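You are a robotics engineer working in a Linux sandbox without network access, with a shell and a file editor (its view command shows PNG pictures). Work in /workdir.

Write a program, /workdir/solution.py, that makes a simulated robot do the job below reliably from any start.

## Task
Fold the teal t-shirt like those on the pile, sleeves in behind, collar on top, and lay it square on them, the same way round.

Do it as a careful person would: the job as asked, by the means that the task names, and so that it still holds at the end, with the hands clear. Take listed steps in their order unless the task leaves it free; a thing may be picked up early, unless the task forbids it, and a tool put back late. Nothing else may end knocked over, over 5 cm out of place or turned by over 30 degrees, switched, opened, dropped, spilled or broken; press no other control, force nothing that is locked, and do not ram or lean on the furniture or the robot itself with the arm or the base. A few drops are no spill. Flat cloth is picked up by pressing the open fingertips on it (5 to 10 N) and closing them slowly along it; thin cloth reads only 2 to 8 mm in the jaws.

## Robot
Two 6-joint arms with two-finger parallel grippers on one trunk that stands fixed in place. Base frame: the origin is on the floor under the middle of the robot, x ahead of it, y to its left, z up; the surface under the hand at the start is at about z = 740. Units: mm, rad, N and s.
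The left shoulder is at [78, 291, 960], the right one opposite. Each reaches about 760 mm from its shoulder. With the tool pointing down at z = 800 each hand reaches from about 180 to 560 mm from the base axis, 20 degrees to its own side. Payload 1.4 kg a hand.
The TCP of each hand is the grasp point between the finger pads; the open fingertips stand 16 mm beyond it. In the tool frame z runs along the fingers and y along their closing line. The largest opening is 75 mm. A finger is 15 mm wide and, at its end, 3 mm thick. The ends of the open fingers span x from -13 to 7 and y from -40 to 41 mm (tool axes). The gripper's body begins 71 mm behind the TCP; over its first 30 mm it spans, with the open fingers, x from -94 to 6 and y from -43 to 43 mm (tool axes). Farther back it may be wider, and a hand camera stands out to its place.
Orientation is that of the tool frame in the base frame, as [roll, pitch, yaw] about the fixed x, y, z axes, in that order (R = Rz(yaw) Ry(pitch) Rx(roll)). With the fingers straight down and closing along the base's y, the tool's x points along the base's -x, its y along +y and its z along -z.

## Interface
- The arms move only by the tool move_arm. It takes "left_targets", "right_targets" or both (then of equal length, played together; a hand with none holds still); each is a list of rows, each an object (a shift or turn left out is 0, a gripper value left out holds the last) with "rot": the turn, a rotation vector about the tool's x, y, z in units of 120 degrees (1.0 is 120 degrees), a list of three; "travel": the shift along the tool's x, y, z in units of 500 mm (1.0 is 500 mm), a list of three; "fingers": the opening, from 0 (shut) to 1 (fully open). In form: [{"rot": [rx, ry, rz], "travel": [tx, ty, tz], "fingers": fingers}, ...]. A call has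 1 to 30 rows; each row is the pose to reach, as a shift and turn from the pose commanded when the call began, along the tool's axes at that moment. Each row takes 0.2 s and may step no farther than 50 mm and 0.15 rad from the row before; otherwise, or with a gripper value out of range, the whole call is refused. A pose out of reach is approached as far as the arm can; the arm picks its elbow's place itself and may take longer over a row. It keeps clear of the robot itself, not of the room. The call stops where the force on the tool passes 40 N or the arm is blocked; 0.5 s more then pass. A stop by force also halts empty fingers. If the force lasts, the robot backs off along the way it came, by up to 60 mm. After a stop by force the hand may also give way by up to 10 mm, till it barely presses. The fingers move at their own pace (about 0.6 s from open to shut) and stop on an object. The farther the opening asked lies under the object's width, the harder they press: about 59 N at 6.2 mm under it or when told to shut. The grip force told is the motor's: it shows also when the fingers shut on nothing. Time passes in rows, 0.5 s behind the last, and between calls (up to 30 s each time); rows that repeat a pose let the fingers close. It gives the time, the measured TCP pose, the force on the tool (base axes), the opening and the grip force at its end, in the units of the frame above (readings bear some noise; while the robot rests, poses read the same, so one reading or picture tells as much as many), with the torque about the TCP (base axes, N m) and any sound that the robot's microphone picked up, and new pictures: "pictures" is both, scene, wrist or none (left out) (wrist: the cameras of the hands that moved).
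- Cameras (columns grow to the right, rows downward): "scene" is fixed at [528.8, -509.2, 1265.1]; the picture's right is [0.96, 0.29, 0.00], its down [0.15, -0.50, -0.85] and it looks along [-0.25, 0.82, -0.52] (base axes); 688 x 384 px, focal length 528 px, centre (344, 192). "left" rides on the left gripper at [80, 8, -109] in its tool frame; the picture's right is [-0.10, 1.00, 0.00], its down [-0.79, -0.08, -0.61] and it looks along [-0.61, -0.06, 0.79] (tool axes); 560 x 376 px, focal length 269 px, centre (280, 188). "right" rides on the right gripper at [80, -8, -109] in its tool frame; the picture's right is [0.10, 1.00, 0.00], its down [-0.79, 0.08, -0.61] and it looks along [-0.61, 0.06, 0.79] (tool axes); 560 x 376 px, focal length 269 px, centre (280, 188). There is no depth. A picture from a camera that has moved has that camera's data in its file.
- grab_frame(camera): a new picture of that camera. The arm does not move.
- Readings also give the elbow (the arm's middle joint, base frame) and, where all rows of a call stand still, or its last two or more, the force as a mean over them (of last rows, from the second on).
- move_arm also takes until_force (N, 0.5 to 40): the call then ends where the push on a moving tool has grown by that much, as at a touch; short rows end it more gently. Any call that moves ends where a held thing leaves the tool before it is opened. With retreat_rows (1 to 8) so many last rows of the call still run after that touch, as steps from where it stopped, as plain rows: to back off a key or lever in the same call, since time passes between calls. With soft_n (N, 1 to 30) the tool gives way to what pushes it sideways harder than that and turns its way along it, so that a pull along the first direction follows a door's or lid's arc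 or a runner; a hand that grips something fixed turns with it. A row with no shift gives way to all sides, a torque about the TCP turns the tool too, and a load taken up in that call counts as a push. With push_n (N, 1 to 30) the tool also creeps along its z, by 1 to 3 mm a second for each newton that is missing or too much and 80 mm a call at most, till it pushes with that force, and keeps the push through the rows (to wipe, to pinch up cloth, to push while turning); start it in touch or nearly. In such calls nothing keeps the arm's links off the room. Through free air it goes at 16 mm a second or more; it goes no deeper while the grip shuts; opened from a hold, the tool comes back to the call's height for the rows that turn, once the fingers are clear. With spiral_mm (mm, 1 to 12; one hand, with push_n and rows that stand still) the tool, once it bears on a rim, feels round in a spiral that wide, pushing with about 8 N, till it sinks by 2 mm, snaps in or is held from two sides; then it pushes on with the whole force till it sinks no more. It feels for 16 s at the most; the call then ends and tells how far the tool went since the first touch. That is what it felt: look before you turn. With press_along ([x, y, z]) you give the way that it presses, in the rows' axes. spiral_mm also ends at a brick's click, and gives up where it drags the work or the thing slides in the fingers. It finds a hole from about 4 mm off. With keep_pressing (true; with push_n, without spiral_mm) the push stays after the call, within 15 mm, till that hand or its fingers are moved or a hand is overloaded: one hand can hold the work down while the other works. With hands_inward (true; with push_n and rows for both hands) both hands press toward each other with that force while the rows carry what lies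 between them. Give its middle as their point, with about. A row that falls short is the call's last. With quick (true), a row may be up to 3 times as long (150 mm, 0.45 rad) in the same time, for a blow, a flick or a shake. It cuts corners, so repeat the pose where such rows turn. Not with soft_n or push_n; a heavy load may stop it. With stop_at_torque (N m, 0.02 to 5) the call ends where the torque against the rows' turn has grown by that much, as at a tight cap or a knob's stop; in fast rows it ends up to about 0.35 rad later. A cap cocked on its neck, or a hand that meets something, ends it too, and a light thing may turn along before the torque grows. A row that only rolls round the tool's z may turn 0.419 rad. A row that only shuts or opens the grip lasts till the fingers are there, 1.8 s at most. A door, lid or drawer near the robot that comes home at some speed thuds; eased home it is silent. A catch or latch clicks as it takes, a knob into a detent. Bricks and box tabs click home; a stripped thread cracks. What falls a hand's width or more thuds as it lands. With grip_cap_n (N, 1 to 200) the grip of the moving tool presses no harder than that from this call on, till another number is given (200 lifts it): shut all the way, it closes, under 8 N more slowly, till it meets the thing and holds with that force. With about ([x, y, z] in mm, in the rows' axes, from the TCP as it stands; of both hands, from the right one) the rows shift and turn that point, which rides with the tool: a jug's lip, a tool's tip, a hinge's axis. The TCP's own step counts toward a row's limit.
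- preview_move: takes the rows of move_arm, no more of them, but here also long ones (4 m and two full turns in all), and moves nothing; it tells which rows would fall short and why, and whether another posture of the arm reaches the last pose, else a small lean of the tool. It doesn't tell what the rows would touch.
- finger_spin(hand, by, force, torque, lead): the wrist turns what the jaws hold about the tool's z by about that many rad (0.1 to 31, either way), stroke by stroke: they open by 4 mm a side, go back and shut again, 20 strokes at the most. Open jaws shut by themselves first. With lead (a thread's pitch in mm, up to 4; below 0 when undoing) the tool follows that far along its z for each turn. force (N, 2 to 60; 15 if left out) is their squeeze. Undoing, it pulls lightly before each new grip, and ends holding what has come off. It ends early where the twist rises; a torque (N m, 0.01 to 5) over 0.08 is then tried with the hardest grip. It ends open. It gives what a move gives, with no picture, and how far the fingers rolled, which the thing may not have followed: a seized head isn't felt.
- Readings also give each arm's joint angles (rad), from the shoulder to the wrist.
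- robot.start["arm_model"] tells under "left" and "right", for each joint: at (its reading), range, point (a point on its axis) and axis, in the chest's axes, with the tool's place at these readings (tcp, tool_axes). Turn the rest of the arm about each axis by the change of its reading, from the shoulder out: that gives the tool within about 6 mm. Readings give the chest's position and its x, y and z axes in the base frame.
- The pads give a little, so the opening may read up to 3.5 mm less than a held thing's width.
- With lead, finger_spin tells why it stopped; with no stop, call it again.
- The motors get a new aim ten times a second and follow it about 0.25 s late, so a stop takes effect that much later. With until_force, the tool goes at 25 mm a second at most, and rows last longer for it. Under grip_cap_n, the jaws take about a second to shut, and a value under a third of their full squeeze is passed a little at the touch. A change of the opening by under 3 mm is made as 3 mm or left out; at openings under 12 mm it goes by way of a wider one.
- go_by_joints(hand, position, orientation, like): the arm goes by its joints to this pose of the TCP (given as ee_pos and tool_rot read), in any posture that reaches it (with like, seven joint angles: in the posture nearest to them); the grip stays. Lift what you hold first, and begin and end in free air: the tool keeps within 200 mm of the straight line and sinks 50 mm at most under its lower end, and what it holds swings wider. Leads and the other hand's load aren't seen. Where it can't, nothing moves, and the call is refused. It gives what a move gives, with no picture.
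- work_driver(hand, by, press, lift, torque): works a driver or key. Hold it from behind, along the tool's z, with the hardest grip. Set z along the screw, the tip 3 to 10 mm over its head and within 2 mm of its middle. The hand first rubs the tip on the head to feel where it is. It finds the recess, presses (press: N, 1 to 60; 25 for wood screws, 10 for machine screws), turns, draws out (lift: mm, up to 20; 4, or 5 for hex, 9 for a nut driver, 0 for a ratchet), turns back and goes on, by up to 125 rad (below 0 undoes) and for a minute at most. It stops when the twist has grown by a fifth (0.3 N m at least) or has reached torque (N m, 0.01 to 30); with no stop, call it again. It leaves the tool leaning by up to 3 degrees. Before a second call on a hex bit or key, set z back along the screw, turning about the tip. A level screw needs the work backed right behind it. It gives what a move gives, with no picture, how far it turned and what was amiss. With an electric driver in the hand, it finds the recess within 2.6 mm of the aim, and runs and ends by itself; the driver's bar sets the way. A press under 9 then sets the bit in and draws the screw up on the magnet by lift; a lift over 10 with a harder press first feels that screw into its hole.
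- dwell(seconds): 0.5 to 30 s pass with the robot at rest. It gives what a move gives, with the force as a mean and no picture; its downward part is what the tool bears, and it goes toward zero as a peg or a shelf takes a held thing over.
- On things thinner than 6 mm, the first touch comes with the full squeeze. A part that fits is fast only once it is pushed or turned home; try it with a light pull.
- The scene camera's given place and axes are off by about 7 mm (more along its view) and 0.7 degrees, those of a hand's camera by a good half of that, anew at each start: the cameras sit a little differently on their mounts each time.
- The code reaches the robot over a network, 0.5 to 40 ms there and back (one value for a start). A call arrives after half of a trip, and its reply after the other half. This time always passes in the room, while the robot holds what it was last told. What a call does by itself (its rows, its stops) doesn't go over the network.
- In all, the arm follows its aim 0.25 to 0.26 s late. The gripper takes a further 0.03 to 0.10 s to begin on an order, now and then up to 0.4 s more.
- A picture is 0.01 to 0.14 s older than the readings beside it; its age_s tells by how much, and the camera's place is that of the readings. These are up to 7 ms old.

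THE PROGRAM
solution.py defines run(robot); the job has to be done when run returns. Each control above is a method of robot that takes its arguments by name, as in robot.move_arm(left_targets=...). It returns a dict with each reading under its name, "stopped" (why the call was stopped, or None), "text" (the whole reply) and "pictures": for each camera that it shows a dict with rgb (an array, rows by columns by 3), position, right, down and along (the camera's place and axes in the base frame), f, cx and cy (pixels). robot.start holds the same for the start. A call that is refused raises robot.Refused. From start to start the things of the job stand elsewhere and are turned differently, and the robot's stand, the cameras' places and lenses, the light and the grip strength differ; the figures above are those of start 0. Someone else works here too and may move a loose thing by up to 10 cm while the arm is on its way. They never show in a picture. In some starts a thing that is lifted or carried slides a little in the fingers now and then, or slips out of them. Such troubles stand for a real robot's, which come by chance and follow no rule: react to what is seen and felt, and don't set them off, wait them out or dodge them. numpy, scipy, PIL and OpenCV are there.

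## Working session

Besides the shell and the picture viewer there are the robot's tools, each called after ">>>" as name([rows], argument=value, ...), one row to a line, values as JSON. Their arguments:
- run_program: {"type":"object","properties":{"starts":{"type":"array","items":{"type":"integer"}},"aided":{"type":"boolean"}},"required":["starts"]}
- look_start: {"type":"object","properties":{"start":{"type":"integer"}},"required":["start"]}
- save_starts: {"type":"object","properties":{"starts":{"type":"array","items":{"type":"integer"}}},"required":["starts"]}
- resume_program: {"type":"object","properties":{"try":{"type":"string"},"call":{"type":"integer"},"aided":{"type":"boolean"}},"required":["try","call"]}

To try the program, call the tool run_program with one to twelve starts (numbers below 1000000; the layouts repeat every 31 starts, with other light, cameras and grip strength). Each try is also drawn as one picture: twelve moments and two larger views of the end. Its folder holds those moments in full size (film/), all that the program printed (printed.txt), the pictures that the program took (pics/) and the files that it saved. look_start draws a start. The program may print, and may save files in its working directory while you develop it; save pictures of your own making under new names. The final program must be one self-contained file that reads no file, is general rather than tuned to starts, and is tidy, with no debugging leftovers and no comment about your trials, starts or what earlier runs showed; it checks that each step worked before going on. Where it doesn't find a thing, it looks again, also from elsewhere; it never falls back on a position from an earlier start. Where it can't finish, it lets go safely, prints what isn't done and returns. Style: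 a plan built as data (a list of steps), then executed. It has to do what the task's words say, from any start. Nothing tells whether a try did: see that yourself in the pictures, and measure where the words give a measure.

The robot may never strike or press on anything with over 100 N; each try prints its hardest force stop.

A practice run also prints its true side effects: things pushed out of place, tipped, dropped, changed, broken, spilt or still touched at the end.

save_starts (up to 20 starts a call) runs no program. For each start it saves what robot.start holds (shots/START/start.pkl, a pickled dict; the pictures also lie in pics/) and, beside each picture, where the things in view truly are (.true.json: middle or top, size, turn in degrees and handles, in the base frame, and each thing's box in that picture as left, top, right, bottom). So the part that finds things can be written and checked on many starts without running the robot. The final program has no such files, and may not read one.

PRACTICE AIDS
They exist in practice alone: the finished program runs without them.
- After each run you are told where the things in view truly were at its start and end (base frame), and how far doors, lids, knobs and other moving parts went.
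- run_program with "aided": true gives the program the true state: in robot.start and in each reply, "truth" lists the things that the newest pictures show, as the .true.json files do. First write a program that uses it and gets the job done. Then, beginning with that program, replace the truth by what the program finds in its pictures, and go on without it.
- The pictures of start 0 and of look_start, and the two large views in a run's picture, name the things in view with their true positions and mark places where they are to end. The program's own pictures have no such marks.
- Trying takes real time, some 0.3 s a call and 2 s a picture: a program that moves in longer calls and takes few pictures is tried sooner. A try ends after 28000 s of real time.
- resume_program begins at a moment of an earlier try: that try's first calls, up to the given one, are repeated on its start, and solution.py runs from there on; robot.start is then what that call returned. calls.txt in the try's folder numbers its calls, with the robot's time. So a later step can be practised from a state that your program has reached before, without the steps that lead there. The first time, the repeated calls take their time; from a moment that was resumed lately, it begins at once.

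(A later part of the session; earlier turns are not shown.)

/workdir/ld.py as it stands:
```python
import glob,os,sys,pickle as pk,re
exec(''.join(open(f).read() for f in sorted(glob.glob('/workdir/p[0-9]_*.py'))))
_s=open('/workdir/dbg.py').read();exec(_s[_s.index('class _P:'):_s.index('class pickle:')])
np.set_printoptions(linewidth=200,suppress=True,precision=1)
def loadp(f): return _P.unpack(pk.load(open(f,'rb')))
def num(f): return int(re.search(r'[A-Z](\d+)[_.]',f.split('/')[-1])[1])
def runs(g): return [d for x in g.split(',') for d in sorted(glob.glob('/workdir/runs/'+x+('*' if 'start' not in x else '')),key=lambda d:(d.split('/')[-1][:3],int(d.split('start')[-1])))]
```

```bash
cd /workdir && python3 gw.py '060*' J && cp pics/m.png pics/mJ.png && python3 gw.py '060*' K; for d in runs/060*; do echo "== $d"; grep -E "PUSH|NOTE|FAILED" $d/log.txt | cut -c1-210; done
```

```text
060_start34 ext -112, -86   89,-104   83, 113 -116,  90 neck  103,   3 top 811 fit    0,  -5 -5.3 | low   12,   7   0 | pile 395,-64,7 home 461,-309,21
060_start38 ext -132, -69   76,-113   94,  89 -115,  85 neck   95, -23 top 815 fit   -6,  -5 -7.2 | low   12,   4  -2 | pile 384,-60,6 home 388,-578,27
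060_start40 ext -112, -77  101, -94   85, 102 -118,  77 neck  106,  -4 top 815 fit    7,   7 -0.2 | low   13,   1  -3 | pile 380,-68,8 home 498,-509,34
060_start44 ext -100, -88  106, -81   87, 123 -119,  87 neck  110,  20 top 811 fit    4,  12  3.6 | low   11,   7   1 | pile 396,-72,1 home 325,-325,10
060_start45 ext -119, -81   93, -85   84, 106 -124,  86 neck   99,   8 top 814 fit   -5,  11  1.2 | low   11,   4   0 | pile 382,-77,5 home 373,-301,7
060_start47 ext -130, -77   74,-106   85,  94 -112,  90 neck   90, -17 top 816 fit  -11,   3 -1.4 | low   13,   6  -1 | pile 384,-84,10 home 392,-545,-6
060_start48 ext -111, -77  104, -78   88, 118 -110,  93 neck  106,  20 top 813 fit    6,  12  2.4 | low   13,   6   0 | pile 400,-89,11 home 329,-536,-26
060_start50 ext -133, -79   63,-125   88,  82 -110,  92 neck   87, -38 top 818 fit   -9,  -7 -8.3 | low   13,   0  -4 | pile 387,-80,11 home 480,-586,-12
060_start53 ext -116, -74  101, -79   91, 118 -119,  99 neck  106,  30 top 813 fit    3,  13  0.5 | low   17,   4  -1 | pile 383,-91,12 home 498,-373,-26
060_start55 ext -116, -71   95, -79   92, 105 -109,  94 neck  104,  10 top 814 fit    9,   6 -1.0 | low   12,   6  -1 | pile 394,-100,13 home 439,-493,4
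060_start57 ext -110, -81   86,-103   90, 103 -113,  89 neck  102,   6 top 817 fit    3,  -6 -4.5 | low   16,   6   0 | pile 387,-81,8 home 497,-368,-19
060_start59 ext -102, -85   99, -86   67, 123 -121,  69 neck  101,  20 top 817 fit   -1,   6  6.6 | low    3,  -3   3 | pile 399,-81,6 home 454,-630,22
060_start34 ext -113, -87   88,-104   83, 111 -116,  89 neck  103,   2 top 811 fit    4,  -6 -4.5 | low    9,   2   0 | pile 461,-313,19 home 461,-309,21
060_start38 ext -134, -71   74,-119   95,  82 -113,  81 neck   96, -29 top 814 fit    4, -18 -7.0 | low   12,   2  -3 | pile 394,-543,17 home 388,-578,27
060_start40 ext -103, -89  101, -96   83, 100 -121,  74 neck  105,  -5 top 815 fit    7,  -3  0.5 | low    7,   3   0 | pile 518,-505,36 home 498,-509,34
060_start44 ext -100, -92  104, -84   78, 116 -122,  82 neck  109,  17 top 812 fit    1,   1  4.8 | low   11,  14   3 | pile 326,-338,7 home 325,-325,10
060_start45 ext -118, -82   94, -85   83, 105 -124,  84 neck   99,   9 top 815 fit   -5,   6  2.0 | low   12,   5   0 | pile 376,-304,2 home 373,-301,7
060_start47 ext -133, -77   73,-108   85,  92 -112,  89 neck   90, -19 top 816 fit   -1,  -7 -3.9 | low   10,  -9  -1 | pile 405,-545,-8 home 392,-545,-6
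060_start48 ext -109, -79  105, -77   91, 111 -110,  92 neck  105,  22 top 813 fit    6,   7  1.4 | low    6,   5   2 | pile 323,-534,-33 home 329,-536,-26
060_start50 ext -139, -82   53,-136   89,  67 -109,  86 neck   81, -52 top 818 fit   -9, -19 -8.2 | low    9,  -7  -2 | pile 472,-586,-10 home 480,-586,-12
060_start53 ext -117, -74   99, -76   97, 101 -122,  99 neck  105,  31 top 812 fit    5,  12  0.3 | low   13,  15   3 | pile 478,-376,-28 home 498,-373,-26
060_start55 ext -116, -71   94, -78   90, 106 -110,  93 neck  103,  10 top 814 fit    7,   4 -1.0 | low    8,  -2  -1 | pile 447,-496,-1 home 439,-493,4
060_start57 ext -114, -81   83,-107   93,  99 -112,  89 neck  102,   2 top 816 fit    8,  -1 -4.1 | low   13,   0  -1 | pile 490,-378,-19 home 497,-368,-19
060_start59 ext -103, -92   99, -91   69, 110 -123,  62 neck  100,  14 top 814 fit    2,  -3  3.9 | low   -0,  -1   4 | pile 464,-632,18 home 454,-630,22
== runs/060_start34
  PUSH [ 462.3 -308.6   20.1] way 90 L 90 swing 0 -> [ 431.3 -224.1   20.1] open 1.0 [ 496.  -400.6  740.   -69.9   -8.     0. ] | truth 461,-309,21 469,-301,18
  PUSH [ 434.4 -229.7   22. ] way 90 L 176 swing -16 -> [392.1 -59.6   5.9] open 1.0 [ 454.8 -327.1  740.   -68.    -8.     0. ] | truth 432,-228,22 442,-225,21
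  PUSH [396.4 -63.6   7.4] way -90 L 254 swing 14 -> [ 460.  -309.2   21.7] open 1.0 [374.   25.3 740.   97.4  -8.    0. ] | truth 395,-64,7 406,-56,7
  FAILED the shirt doesn't lie as it should
== runs/060_start38
  PUSH [ 395.1 -576.9   26.4] way 90 L 270 swing -40 -> [ 367.  -313.9  -14.1] open 1.0 [ 412.7 -677.5  740.   -63.6   12.     0. ] | truth 388,-578,27 394,-573,24
  PUSH [ 361.1 -311.5  -10.6] way 90 L 60 swing -4 -> [ 374.  -253.   -14.2] open 1.0 [ 331.7 -405.8  740.  -100.6   -8.     0. ] | truth 358,-310,-10 367,-320,-13
  PUSH [ 369.2 -250.2  -10.6] way 90 L 60 swing -2 -> [ 381.1 -191.4  -12.4] open 1.0 [ 345.6 -345.5  740.  -100.6   -8.     0. ] | truth 367,-249,-10 376,-258,-13
  PUSH [ 378.6 -190.9   -9. ] way 90 L 134 swing 12 -> [385.6 -57.3   3.1] open 1.0 [ 380.4 -290.4  740.   -99.    -8.     0. ] | truth 374,-189,-8 383,-199,-11
  NOTE 83 ['stopped in row 10 (right hand): the force on the tool passed its limit at 40 N (the readings are from after the stop); the commanded pose is now the measured one']
  PUSH [387.3 -59.6   5.2] way -90 L 270 swing -16 -> [ 373.6 -328.3  -11. ] open 1.0 [390.5  32.1 740.   95.2  -4.    0. ] | truth 384,-60,6 396,-55,4
  PUSH [ 376.  -332.4  -12. ] way -90 L 149 swing 21 -> [ 372.4 -480.9    9.2] open 1.0 [ 368.3 -237.7  740.    78.    -8.     0. ] | truth 373,-328,-11 381,-336,-13
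  PUSH [ 391.5 -489.8    9.6] way -90 L 85 swing 12 -> [ 414.5 -571.4   21.9] open 0.05 [ 348.8 -404.7  740.    69.6  -14.     0. ] | truth 375,-480,10 387,-474,7
  NOTE 130 ['stopped in row 13 (right hand): the force on the tool passed its limit at 40 N (the readings are from after the stop); the commanded pose is now the measured one']
== runs/060_start40
  PUSH [ 504.1 -507.9   33.4] way 90 L 330 swing -30 -> [ 400.3 -198.5    3.7] open 1.0 [ 543.6 -599.2  740.   -56.6   24.     0. ] | truth 498,-509,34 503,-504,31
  PUSH [ 395.9 -195.2    7.2] way 90 L 128 swing -4 -> [383.8 -67.5   3.6] open 1.0 [ 402.8 -293.1  740.   -82.8   -8.     0. ] | truth 391,-197,8 405,-197,6
  PUSH [386.3 -63.3   6.8] way -90 L 240 swing 7 -> [ 429.7 -299.2   14. ] open 1.0 [369.7  26.4 740.   96.8  -8.    0. ] | truth 380,-68,8 393,-65,5
  PUSH [ 429.2 -303.1   12.4] way -90 L 122 swing 10 -> [ 465.5 -419.    22.5] open 1.0 [ 394.1 -217.6  740.   102.4   -8.     0. ] | truth 426,-303,12 438,-294,11
  PUSH [ 473.9 -423.8   20.9] way -90 L 89 swing 10 -> [ 512.9 -503.6   31.2] open 0.05 [ 420.5 -346.8  740.    80.9  -14.     0. ] | truth 466,-422,21 475,-416,20
== runs/060_start44
  PUSH [ 328.  -326.7    9.6] way 90 L 86 swing -26 -> [ 332.8 -241.9  -16.1] open 1.0 [ 305.1 -430.   740.   -80.4   -8.     0. ] | truth 325,-325,10 336,-313,7
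  NOTE 63 ['stopped in row 11 (right hand): the force on the tool passed its limit at 40 N (the readings are from after the stop); the commanded pose is now the measured one']
  PUSH [ 335.6 -240.   -12.3] way 90 L 138 swing 0 -> [ 365.1 -104.7  -12.3] open 1.0 [ 314.7 -335.7  740.  -102.3   -8.     0. ] | truth 333,-237,-13 340,-246,-13
  PUSH [ 361.4 -105.6  -10.5] way 90 L 90 swing -5 -> [382.  -18.  -15.9] open 0.05 [ 332.2 -199.8  740.   -70.5  -14.     0. ] | truth 359,-106,-12 367,-115,-11
  PUSH [390.6 -21.7 -21.9] way 90 L 60 swing 9 -> [408.5  35.5 -12.9] open 0.05 [ 380.7 -123.4  740.   -81.9  -14.     0. ] | truth 386,-24,-23 393,-25,-22
  PUSH [400.3  36.7  -8.2] way -90 L 102 swing 13 -> [397.3 -64.7   4.8] open 1.0 [388.9 130.3 740.   81.8  16.    0. ] | truth 398,34,-9 406,27,-9
  PUSH [397.7 -68.5   2.2] way -90 L 120 swing -32 -> [ 369.1 -183.4  -30.2] open 1.0 [428.1  23.7 740.   92.2   0.    0. ] | truth 396,-72,1 407,-65,2
  PUSH [ 376.5 -177.6  -24.7] way -90 L 150 swing 36 -> [ 359.3 -324.1   11.3] open 1.0 [372.6 -75.6 740.   65.3  -8.    0. ] | truth 372,-178,-26 382,-172,-23
  PUSH [ 361.8 -340.6    8.5] way 180 L 40 swing 0 -> [ 322.3 -346.5    8.5] open 1.0 [ 482.5 -322.6  740.     8.5   -8.     0. ] | truth 361,-333,6 370,-318,9
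== runs/060_start45
  PUSH [ 371.8 -295.2    6.3] way 90 L 120 swing -14 -> [ 373.5 -175.5   -8.1] open 1.0 [ 359.6 -395.2  740.   -83.7   -8.     0. ] | truth 373,-301,7 385,-292,4
  PUSH [ 376.2 -179.    -6.4] way 90 L 108 swing 10 -> [378.5 -70.8   4. ] open 1.0 [ 383.7 -278.5  740.   -96.4   -8.     0. ] | truth 376,-183,-7 385,-190,-8
  PUSH [382.4 -71.9   5.2] way -90 L 120 swing -11 -> [ 382.  -191.8   -5.6] open 1.0 [391.4  20.2 740.   95.2  -8.    0. ] | truth 382,-77,5 393,-72,5
  PUSH [ 376.3 -195.2   -9. ] way -90 L 100 swing 15 -> [ 373.6 -295.3    5.9] open 1.0 [ 362.3 -100.9  740.    81.    -8.     0. ] | truth 378,-200,-10 387,-205,-9
== runs/060_start47
  PUSH [ 398.6 -544.8   -5.6] way 90 L 466 swing 14 -> [388.7 -79.5   8. ] open 1.0 [ 394.6 -642.9  740.   -95.6   -4.     0. ] | truth 392,-545,-6 402,-548,-8
  PUSH [386.1 -79.2  10. ] way -90 L 467 swing -17 -> [ 399.5 -544.8   -6.7] open 1.0 [377.1  11.6 740.  100.   -8.    0. ] | truth 384,-84,10 396,-76,9
== runs/060_start48
  PUSH [ 333.  -534.5  -26.5] way 90 L 462 swing 36 -> [400.7 -84.8   9.4] open 1.0 [ 302.6 -628.8  740.  -116.5   -8.     0. ] | truth 329,-536,-26 338,-532,-29
  PUSH [404.3 -83.8  10.9] way -90 L 465 swing -39 -> [ 334.7 -534.7  -28.4] open 1.0 [403.2   8.6 740.  100.9  -8.    0. ] | truth 400,-89,11 412,-81,11
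== runs/060_start50
  PUSH [ 481.5 -588.2  -11.8] way 90 L 92 swing 11 -> [ 491.5 -496.6   -0.7] open 0.05 [ 484.1 -688.9  740.   -71.8   26.     0. ] | truth 480,-586,-12 490,-588,-14
  PUSH [ 486.3 -503.6    4. ] way 90 L 240 swing 14 -> [ 440.  -268.8   18.4] open 1.0 [ 504.6 -600.6  740.   -86.    16.     0. ] | truth 484,-493,6 498,-502,1
  PUSH [ 439.6 -271.1   21.9] way 90 L 200 swing -16 -> [391.4 -77.2   6. ] open 1.0 [ 462.  -367.7  740.   -68.1   -8.     0. ] | truth 436,-267,24 448,-270,20
  PUSH [390.4 -81.8   8.8] way -90 L 300 swing 9 -> [ 459.3 -373.4   17.8] open 1.0 [370.7   7.3 740.   98.8  -8.    0. ] | truth 387,-80,11 400,-77,7
  PUSH [ 465.7 -383.8   15.4] way -90 L 207 swing -25 -> [ 476.6 -588.5   -9.3] open 1.0 [ 463.6 -289.9  740.   105.4   -8.     0. ] | truth 461,-375,17 472,-371,15
== runs/060_start53
  PUSH [ 503.3 -371.6  -26.9] way 180 L 120 swing 14 -> [ 390.6 -331.2  -12.5] open 1.0 [ 622.5 -406.3  740.   -26.9   24.     0. ] | truth 498,-373,-26 507,-368,-28
  PUSH [ 397.9 -328.2  -18.2] way 90 L 180 swing 32 -> [ 404.2 -150.7   14.2] open 1.0 [ 400.2 -432.1  740.  -108.2   -8.     0. ] | truth 394,-331,-18 408,-332,-19
  PUSH [ 400.4 -154.1   16.1] way 90 L 67 swing -7 -> [385.6 -88.3   9.3] open 1.0 [ 409.  -253.6  740.   -73.9   -8.     0. ] | truth 399,-156,17 414,-149,15
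  PUSH [385.8 -88.4  11.3] way -90 L 120 swing 32 -> [ 440.5 -193.4   43.7] open 1.0 [316.9  -9.4 740.  101.3  -8.    0. ] | truth 383,-91,12 399,-83,11
  PUSH [ 443.2 -192.6   44.6] way -90 L 192 swing -52 -> [ 502.6 -368.3   -7.2] open 1.0 [416.3 -91.3 740.  134.6  -8.    0. ] | truth 442,-195,43 449,-188,42
  PUSH [ 511.2 -376.1   -8.4] way 90 L 120 swing 7 -> [ 521.2 -256.6   -1.2] open 1.0 [ 508.3 -474.7  740.   -98.4   -8.     0. ] | truth 503,-373,-8 518,-378,-9
  PUSH [ 515.5 -261.2   -0.4] way -90 L 111 swing -23 -> [ 492.3 -369.2  -23.8] open 1.0 [ 538.7 -170.4  740.    89.6   -4.     0. ] | truth 511,-263,0 527,-262,0
== runs/060_start55
  PUSH [ 444.2 -491.1    3.2] way 90 L 400 swing 8 -> [393.7 -94.8  11.3] open 1.0 [ 453.6 -588.8  740.   -86.8    0.     0. ] | truth 439,-493,4 450,-487,1
  PUSH [400.1 -95.2  12.5] way -90 L 399 swing -12 -> [ 446.5 -490.9    0.9] open 1.0 [385.9  -5.2 740.  102.5  -8.    0. ] | truth 394,-100,13 404,-92,12
== runs/060_start57
  PUSH [ 504.2 -368.   -20.1] way 180 L 120 swing 14 -> [ 387.5 -341.4   -5.7] open 1.0 [ 626.7 -388.2  740.   -20.1   24.     0. ] | truth 497,-368,-19 506,-365,-22
  PUSH [ 408.3 -340.1  -16.8] way 90 L 180 swing 32 -> [ 410.3 -162.5   15.6] open 1.0 [ 413.1 -443.9  740.  -106.8   -8.     0. ] | truth 401,-339,-16 414,-339,-18
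  PUSH [ 409.8 -169.1   17.5] way 90 L 92 swing -11 -> [390.6 -79.2   6.7] open 1.0 [ 417.8 -269.4  740.   -72.5   -8.     0. ] | truth 404,-168,18 418,-161,16
  PUSH [393.8 -81.5   8.7] way -90 L 120 swing 36 -> [ 446.8 -186.9   44.7] open 1.0 [323.   -0.2 740.   98.7  -8.    0. ] | truth 387,-81,8 402,-73,8
  PUSH [ 452.3 -191.7   44.9] way -90 L 143 swing -41 -> [ 509.7 -319.6    3.5] open 1.0 [427.5 -88.  740.  134.9  -8.    0. ] | truth 443,-191,43 450,-185,42
  PUSH [ 515.9 -323.2   -3.6] way -90 L 60 swing -14 -> [ 504.7 -382.   -18. ] open 1.0 [ 549.7 -234.2  740.    86.4   -8.     0. ] | truth 505,-318,-1 518,-321,-3
== runs/060_start59
  PUSH [ 461.4 -628.7   21.4] way 90 L 120 swing -22 -> [ 439.4 -511.5   -0.2] open 1.0 [ 448.1 -739.2  740.   -68.6   28.     0. ] | truth 454,-630,22 462,-621,19
  PUSH [ 444.8 -560.2    5.5] way 90 L 483 swing 1 -> [392.6 -80.1   6.9] open 1.0 [ 454.7 -657.7  740.   -84.5   16.     0. ] | truth 439,-520,1 454,-582,10
  PUSH [395.1 -51.5   3.9] way -90 L 28 swing 5 -> [398.2 -79.5   8.8] open 1.0 [355.5  37.  740.   93.9  -8.    0. ] | truth 390,-27,0 401,-78,8
  PUSH [400.4 -81.    7.6] way -90 L 240 swing -7 -> [ 417.3 -320.2    0.4] open 1.0 [394.1  10.  740.   97.6  -8.    0. ] | truth 399,-81,6 402,-84,9
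  PUSH [ 411.8 -323.    -5.8] way -90 L 169 swing 16 -> [ 417.8 -490.9    9.9] open 1.0 [ 403.2 -230.7  740.    84.2   -8.     0. ] | truth 413,-322,-7 413,-323,-2
  PUSH [ 425.2 -496.4    3.8] way -90 L 92 swing 13 -> [ 441.5 -586.6   16.6] open 0.05 [ 392.5 -407.4  740.    63.8  -14.     0. ] | truth 421,-491,4 423,-485,8
  PUSH [ 455.1 -589.1   20.3] way -90 L 39 swing 0 -> [ 468.8 -625.9   20.6] open 0.05 [ 422.2 -504.2  740.    80.3  -14.     0. ] | truth 447,-583,21 447,-586,25
```

View /workdir/pics/mJ.png

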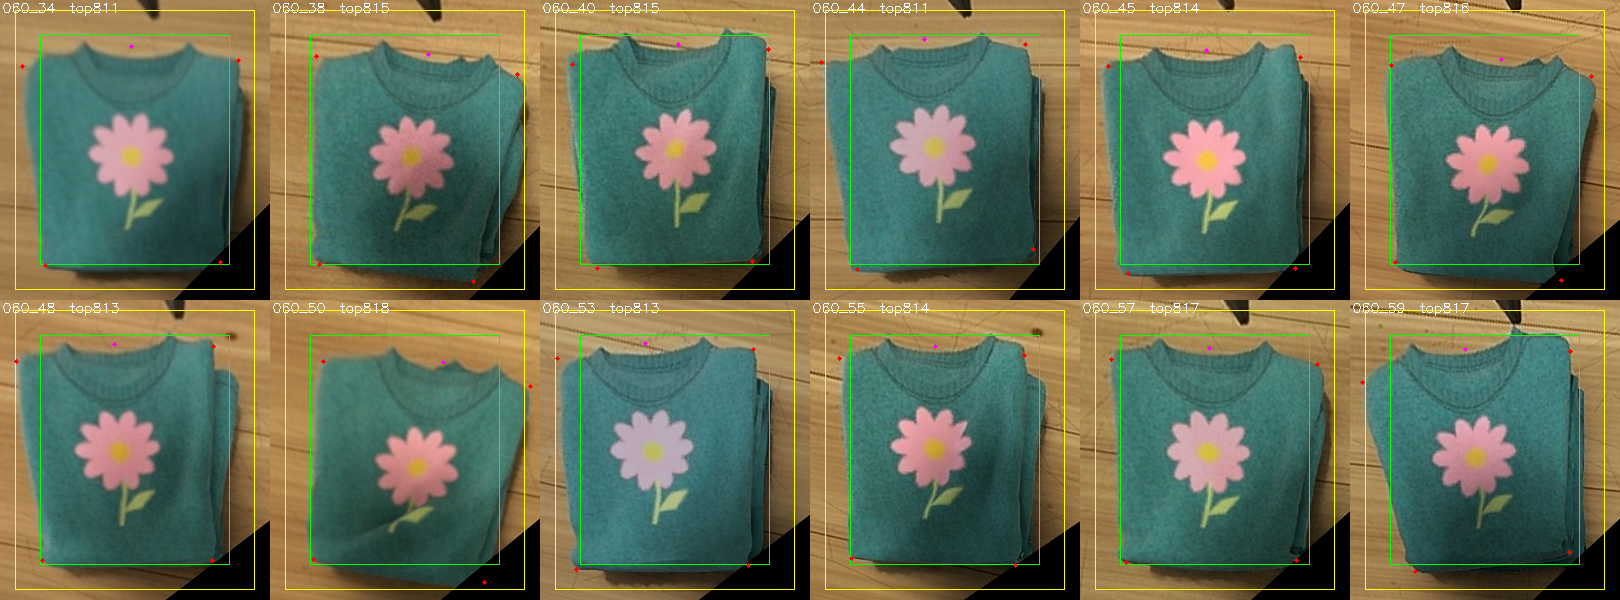

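View /workdir/pics/m.png

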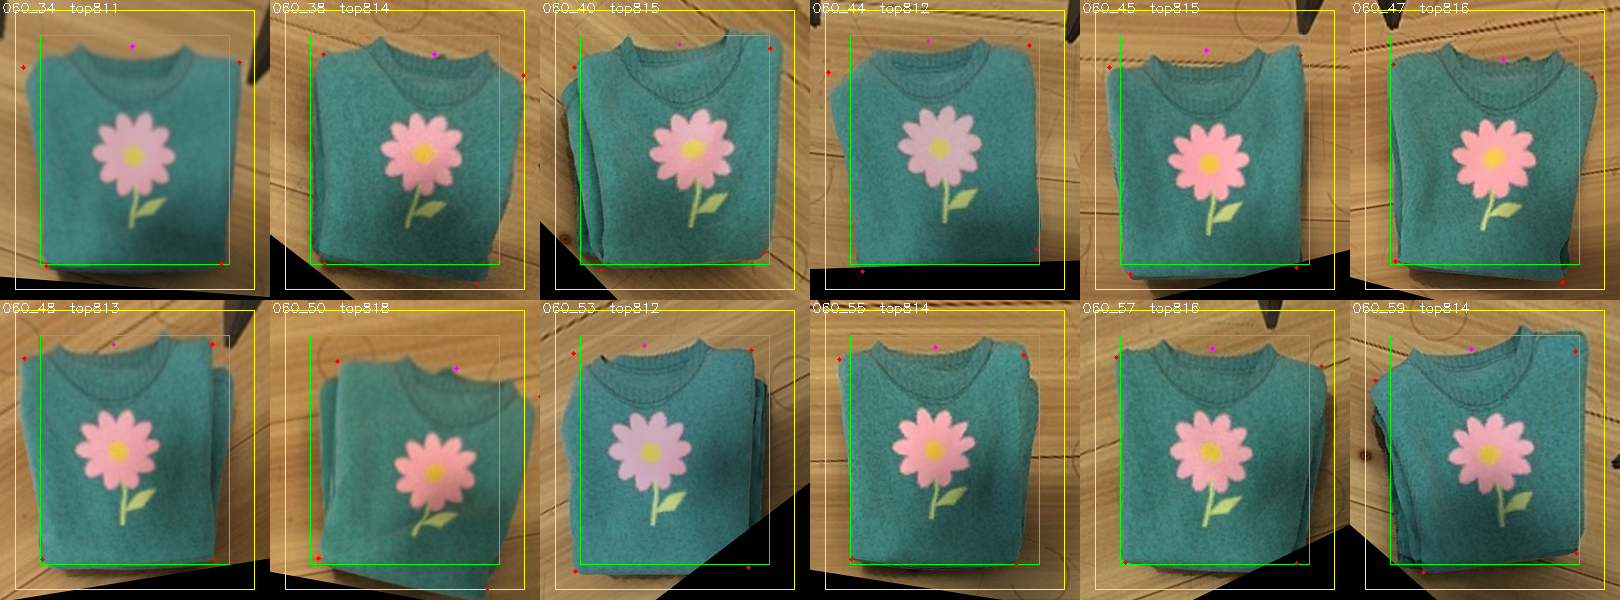

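```bash
cd /workdir && cat ft.py tv.py cv.py | head -80; python3 ft.py '060*' EFG
```

```text
from ld import *
for d in runs(sys.argv[1]):
  lg=open(d+'/log.txt').read();o=d[-11:]
  for st in sys.argv[2]:
    if not os.path.exists(d+f'/state{st}.pkl'): continue
    sh=loadp(d+f'/state{st}.pkl')[-1].shirt;fr,L,W=sh.box();t=re.findall(r'truth own (.*) ext (.*) neck (\S+) top (\S+) ',lg.split('END '+st)[0])[-1]
    ext=fr.to_local(np.array(eval(t[1])));ext=ext[np.argsort(np.arctan2(ext[:,1],ext[:,0]))];own=fr.to_local(np.array(eval(t[0])));nk=fr.to_local(np.array(eval(t[2])))
    f=lambda a:' '.join('%4.0f,%4.0f'%tuple(p) for p in a)
    o+=' | %s %3.0fx%3.0f a%5.1f fl%5.1f ext %s hem %s neck %s top %s'%(st,L,W,fr.angle,sh.frame.angle-fr.angle,f(ext),f(own[:2]),f([nk]),t[3][:3])
  print(o)
from ld import *
def ortho(v,cal,im,fr,hu,hv,z,s):
    pl,ax=v.corrected(cal);U,V=np.meshgrid(np.arange(hu,-hu,-s),np.arange(hv,-hv,-s),indexing='ij');P=fr.to_world(np.stack([U,V],-1))
    d=(np.dstack([P,0*U+z])-pl)@ax;uv=d[...,:2]/d[...,2:]*v.focal+v.centre-.5
    return cv2.remap(im,uv[...,0].astype('f4'),uv[...,1].astype('f4'),cv2.INTER_CUBIC),V
def tile(d,st,s=1.3,H=250,k=-1):
    fs=sorted(glob.glob(f'{d}/fit_{st}*.pkl'),key=num)
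    if not fs: return None
    f=fs[k];views,guess,cal,others,sh=loadp(f);n=num(f);two=len(sh.lay.folded)==2
    fr=sh.box()[0] if two else Frame(*sh.frame.at(225,-85*sum(sh.lay.folded))[:2],sh.frame.angle);hv=135 if two else 200 if sh.lay.folded else 280
    small=sh.numbers[3]>100
    if small: s=s*150/H;H=150
    last={v.name:v for v in views};o={c:ortho(v,cal,cv2.imread(f'{d}/{st}{n}_{c}.jpg'),fr,H,hv,TABLE+sh.lay.print_height*.8,s) for c,v in last.items() if c!='scene' and os.path.exists(f'{d}/{st}{n}_{c}.jpg')}
    im=o['right'][0]
    if 'left' in o:
        L,V=o['left'];w=np.clip(.5+V/30,0,1)[...,None];L=L*(np.median(im,axis=(0,1))/np.median(L,axis=(0,1)));im=w*L+(1-w)*im
    im=np.ascontiguousarray(np.clip(im*(125/np.percentile(im[...,1],60)),0,255).astype('u1'))
    for u,v in fr.to_local(sh.outline()): cv2.circle(im,(int((hv-v)/s),int((H-u)/s)),2,(0,0,255),-1)
    cv2.putText(im,d.split('/')[-1].replace('start','')+' '+st+(' %.0fx%.0f'%sh.box()[1:] if two else ''),(2,12),0,.45,(255,255,255),1);return im
if __name__=='__main__':
    T=[t for d in runs(sys.argv[1]) for st in sys.argv[2] for t in [tile(d,st,float(sys.argv[3]) if len(sys.argv)>3 else 1.5)] if t is not None];rows=[[]]
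    for t in T:
        if sum(x.shape[1] for x in rows[-1])+t.shape[1]>1700: rows.append([])
        rows[-1].append(t)
    h=min(t.shape[0] for t in T);rows=[np.hstack([t[:h] for t in r]) for r in rows];W=max(r.shape[1] for r in rows)
    cv2.imwrite('/workdir/pics/m.png',np.vstack([np.pad(r,((0,0),(0,W-r.shape[1]),(0,0))) for r in rows]))
# close views of a step, rebuilt from pics/
from ld import *
import json
def mount(h):
    s=pk.load(open('/workdir/shots/0/start.pkl','rb'));p=s['pictures'][h];t,R=read_tool(s,h)
    return (np.array(p['position'])-t)@R,R.T@np.array([p[k] for k in('right','down','along')]).T
M={h:mount(h) for h in HANDS}
_idx={}
def view(d,tag,h):
    a=cv2.imread(f'{d}/{tag}_{h}.jpg')
    if (d,h) not in _idx: _idx[d,h]={f:cv2.resize(cv2.imread(f),(28,19),interpolation=cv2.INTER_AREA).astype(float) for f in glob.glob(f'{d}/pics/*_{h}.png')}
    b=cv2.resize(a,(28,19),interpolation=cv2.INTER_AREA);f=min(_idx[d,h],key=lambda f:abs(_idx[d,h][f]-b).mean())
    p=json.load(open(f[:-3]+'json'));p['rgb']=cv2.imread(f)[...,::-1]
    r={'pictures':{h:p}}
    if h!='scene':
        R=Rotation.from_matrix(np.array([p[k] for k in('right','down','along')]).T@M[h][1].T);r.update({h+'_ee_pos':p['position']-R.apply(M[h][0]),h+'_tool_rot':R.as_euler('xyz'),h+'_finger_gap':40})
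    v=View(h,r);v.rgb=p['rgb'];v.reply=r;return v
if __name__=='__main__':
  for d in runs('047,048'):
    job=loadp(d+'/stateE.pkl')[-1];cal=job.arms.calibration;sh=job.shirt;box,L,W=sh.box();o=''
    ls=open(d+'/log.txt').read().split('STEP F')[1].split('\n')
    i=[k for k,l in enumerate(ls) if '[F1]' in l][0]
    if 'g7' in ls[i]: continue
    P=lambda l:[np.array(x.split(','),float) for x in re.findall(r'\| [lr] (\S+)',l)]
    gaps=re.findall(r' g([\d.]+)',ls[i])
    for k,(h,sd) in enumerate(zip(HANDS,(1,-1))):
        v=view(d,'F0',h);pts,fac,rays,dep=edge_points(v,*v.corrected(cal),STRIP);uv=box.to_local(pts)
        down,shut=[sd*box.to_local(P(ls[j])[k])[1] for j in (i-1,i)];u=box.to_local(P(ls[i])[k])[0]
        m=(abs(uv[:,0]-u)<35)&(abs(sd*uv[:,1]-W/2)<25)
        e=np.median(sd*uv[m,1]) if m.sum() else np.nan
        o+=' | %s n%2d local-global %5.1f  inset down %5.1f shut %5.1f gap %s'%(h[0],m.sum(),e-W/2,e-down,e-shut,gaps[k])
    print(d[-11:],o)
060_start34 | E 434x175 a  2.6 fl  1.3 ext -214, -87  193, -94  197,  87 -217,  86 hem -217,  25 -217, -22 neck  206,   4 top 762 | F 241x194 a  5.6 fl  0.9 ext -117, -84   90,-102  101,  93 -114,  87 hem   65,  40   53, -43 neck  106,  -3 top 775 | G 236x193 a  5.2 fl  1.0 ext -114, -85   94,-101   94, 105 -114,  85 hem   69,  45   58, -43 neck  108,  -2 top 774
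060_start38 | E 440x159 a -1.4 fl  0.9 ext -208, -84  197, -87  195,  90 -224,  81 hem -225,  14 -218, -20 neck  203,   4 top 765 | F 242x184 a  0.6 fl -3.3 ext -121, -73   95, -90   99,  99 -113,  90 hem   63,  20   37, -58 neck  104,  -1 top 777 | G 238x186 a  4.2 fl -5.0 ext -120, -76   98, -92   94, 105 -111,  88 hem   68,  25   45, -63 neck  106,  -2 top 773
060_start40 | E 435x164 a -1.9 fl  1.1 ext -214, -90  194, -89  197,  76 -223,  80 hem -224,  16 -219, -19 neck  201, -12 top 765 | F 242x183 a -1.8 fl  2.0 ext -117, -87   94, -98   87,  89 -122,  73 hem   52,  40   23, -32 neck   99,  -7 top 779 | G 239x181 a  3.7 fl -0.3 ext -117, -86   92, -99   83,  91 -122,  75 hem   57,  49   27, -29 neck   98, -10 top 778
060_start44 | E 435x171 a  2.0 fl  1.3 ext -217, -80  194, -94  190,  96 -216,  86 hem -217,  20 -218, -17 neck  206,   4 top 762 | F 243x188 a  4.1 fl  1.6 ext -110, -89   93, -99  102,  97 -114,  86 hem   66,  41   57, -50 neck  108,  -1 top 773 | G 239x189 a  4.7 fl -0.7 ext -108, -90   95,-100  102,  95 -111,  84 hem   67,  46   61, -50 neck  109,  -2 top 773
060_start45 | E 434x174 a  2.8 fl  0.2 ext -218, -87  197, -93  198,  89 -212,  87 hem -217,  24 -216, -20 neck  208,   1 top 761 | F 238x189 a  4.1 fl  0.7 ext -115, -85   92,-101   99,  83 -118,  80 hem   24,  44   35, -39 neck  101,  -4 top 779 | G 236x187 a  4.5 fl -1.8 ext -114, -88   94, -97   91,  89 -118,  80 hem   24,  49   42, -35 neck  101,  -5 top 777
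060_start47 | E 440x165 a  0.1 fl  2.3 ext -210, -85  200, -93  195,  83 -221,  84 hem -223,  17 -218, -22 neck  203,  -2 top 765 | F 243x178 a -0.4 fl  0.4 ext -118, -82   97, -95   92,  90 -123,  70 hem   36,  18   45, -65 neck  102,   1 top 780 | G 235x182 a  6.0 fl  0.9 ext -119, -73   97, -98   90,  92 -108,  87 hem   42,  25   46, -65 neck  102,   0 top 781
060_start48 | E 437x170 a -0.2 fl  0.3 ext -216, -81  198, -95  195,  84 -222,  81 hem -222,  19 -219, -23 neck  205,  -4 top 766 | F 241x186 a  0.4 fl  1.1 ext -120, -76   97, -92   91,  96 -118,  82 hem   21,  24   55, -64 neck  100,  -3 top 777 | G 236x184 a  8.3 fl  1.7 ext -118, -75  100, -90   91,  97 -116,  82 hem   23,  27   61, -65 neck  103,   1 top 777
060_start50 | E 439x168 a -1.1 fl -0.5 ext -215, -95  201, -89  198,  82 -221,  85 hem -222,  19 -222, -35 neck  204,  -8 top 765 | F 244x186 a -0.1 fl  1.1 ext -120, -79  102, -92   94,  96 -115,  83 hem   45,  31   60, -61 neck  106,  -3 top 777 | G 240x187 a  5.9 fl  0.7 ext -120, -73  101, -93   96,  96 -113,  87 hem   50,  38   63, -59 neck  106,  -4 top 777
060_start53 | E 432x172 a  1.3 fl -0.9 ext -217, -85  193, -89  197,  94 -217,  88 hem -219,  21 -218, -20 neck  206,   7 top 768 | F 244x187 a  0.2 fl  1.0 ext -114, -81  100, -89   94, 101 -120,  89 hem   42,  36   55, -41 neck  106,  13 top 776 | G 241x186 a  9.3 fl  4.7 ext -114, -79   99, -87   95, 100 -120,  88 hem   43,  42   57, -39 neck  106,  14 top 777
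060_start55 | E 437x169 a -1.1 fl  0.7 ext -220, -89  197, -81  191,  89 -223,  89 hem -225,  22 -222, -25 neck  200,   1 top 765 | F 241x180 a -0.1 fl -0.2 ext -126, -74   91, -84   93,  86 -116,  88 hem   31,  22   23, -34 neck   96,  -3 top 776 | G 240x180 a 11.0 fl  2.5 ext -125, -75   91, -82   87,  95 -117,  87 hem   36,  26   29, -32 neck   96,  -1 top 775
060_start57 | E 435x171 a  2.0 fl  1.7 ext -221, -82  191, -92  191,  94 -219,  85 hem -220,  16 -221, -22 neck  201,   5 top 763 | F 239x188 a  2.6 fl -0.2 ext -114, -81   84,-100   85, 102 -122,  85 hem   47,  27   42, -37 neck   97,   8 top 776 | G 239x188 a  6.7 fl -1.7 ext -114, -82   86, -98   84, 104 -123,  84 hem   38,  32   42, -34 neck   96,  10 top 777
060_start59 | E 437x167 a -0.3 fl  1.8 ext -217, -83  195, -95  195,  83 -222,  82 hem -222,  15 -213, -28 neck  202,  -6 top 764 | F 236x184 a -1.8 fl  1.1 ext -114, -85   91,-104   86,  95 -122,  68 hem   41,  35   61, -40 neck   98,  -5 top 775 | G 233x180 a  8.8 fl  2.4 ext -112, -82   91,-102   84,  96 -122,  70 hem   38,  38   60, -36 neck   97,  -4 top 775
```

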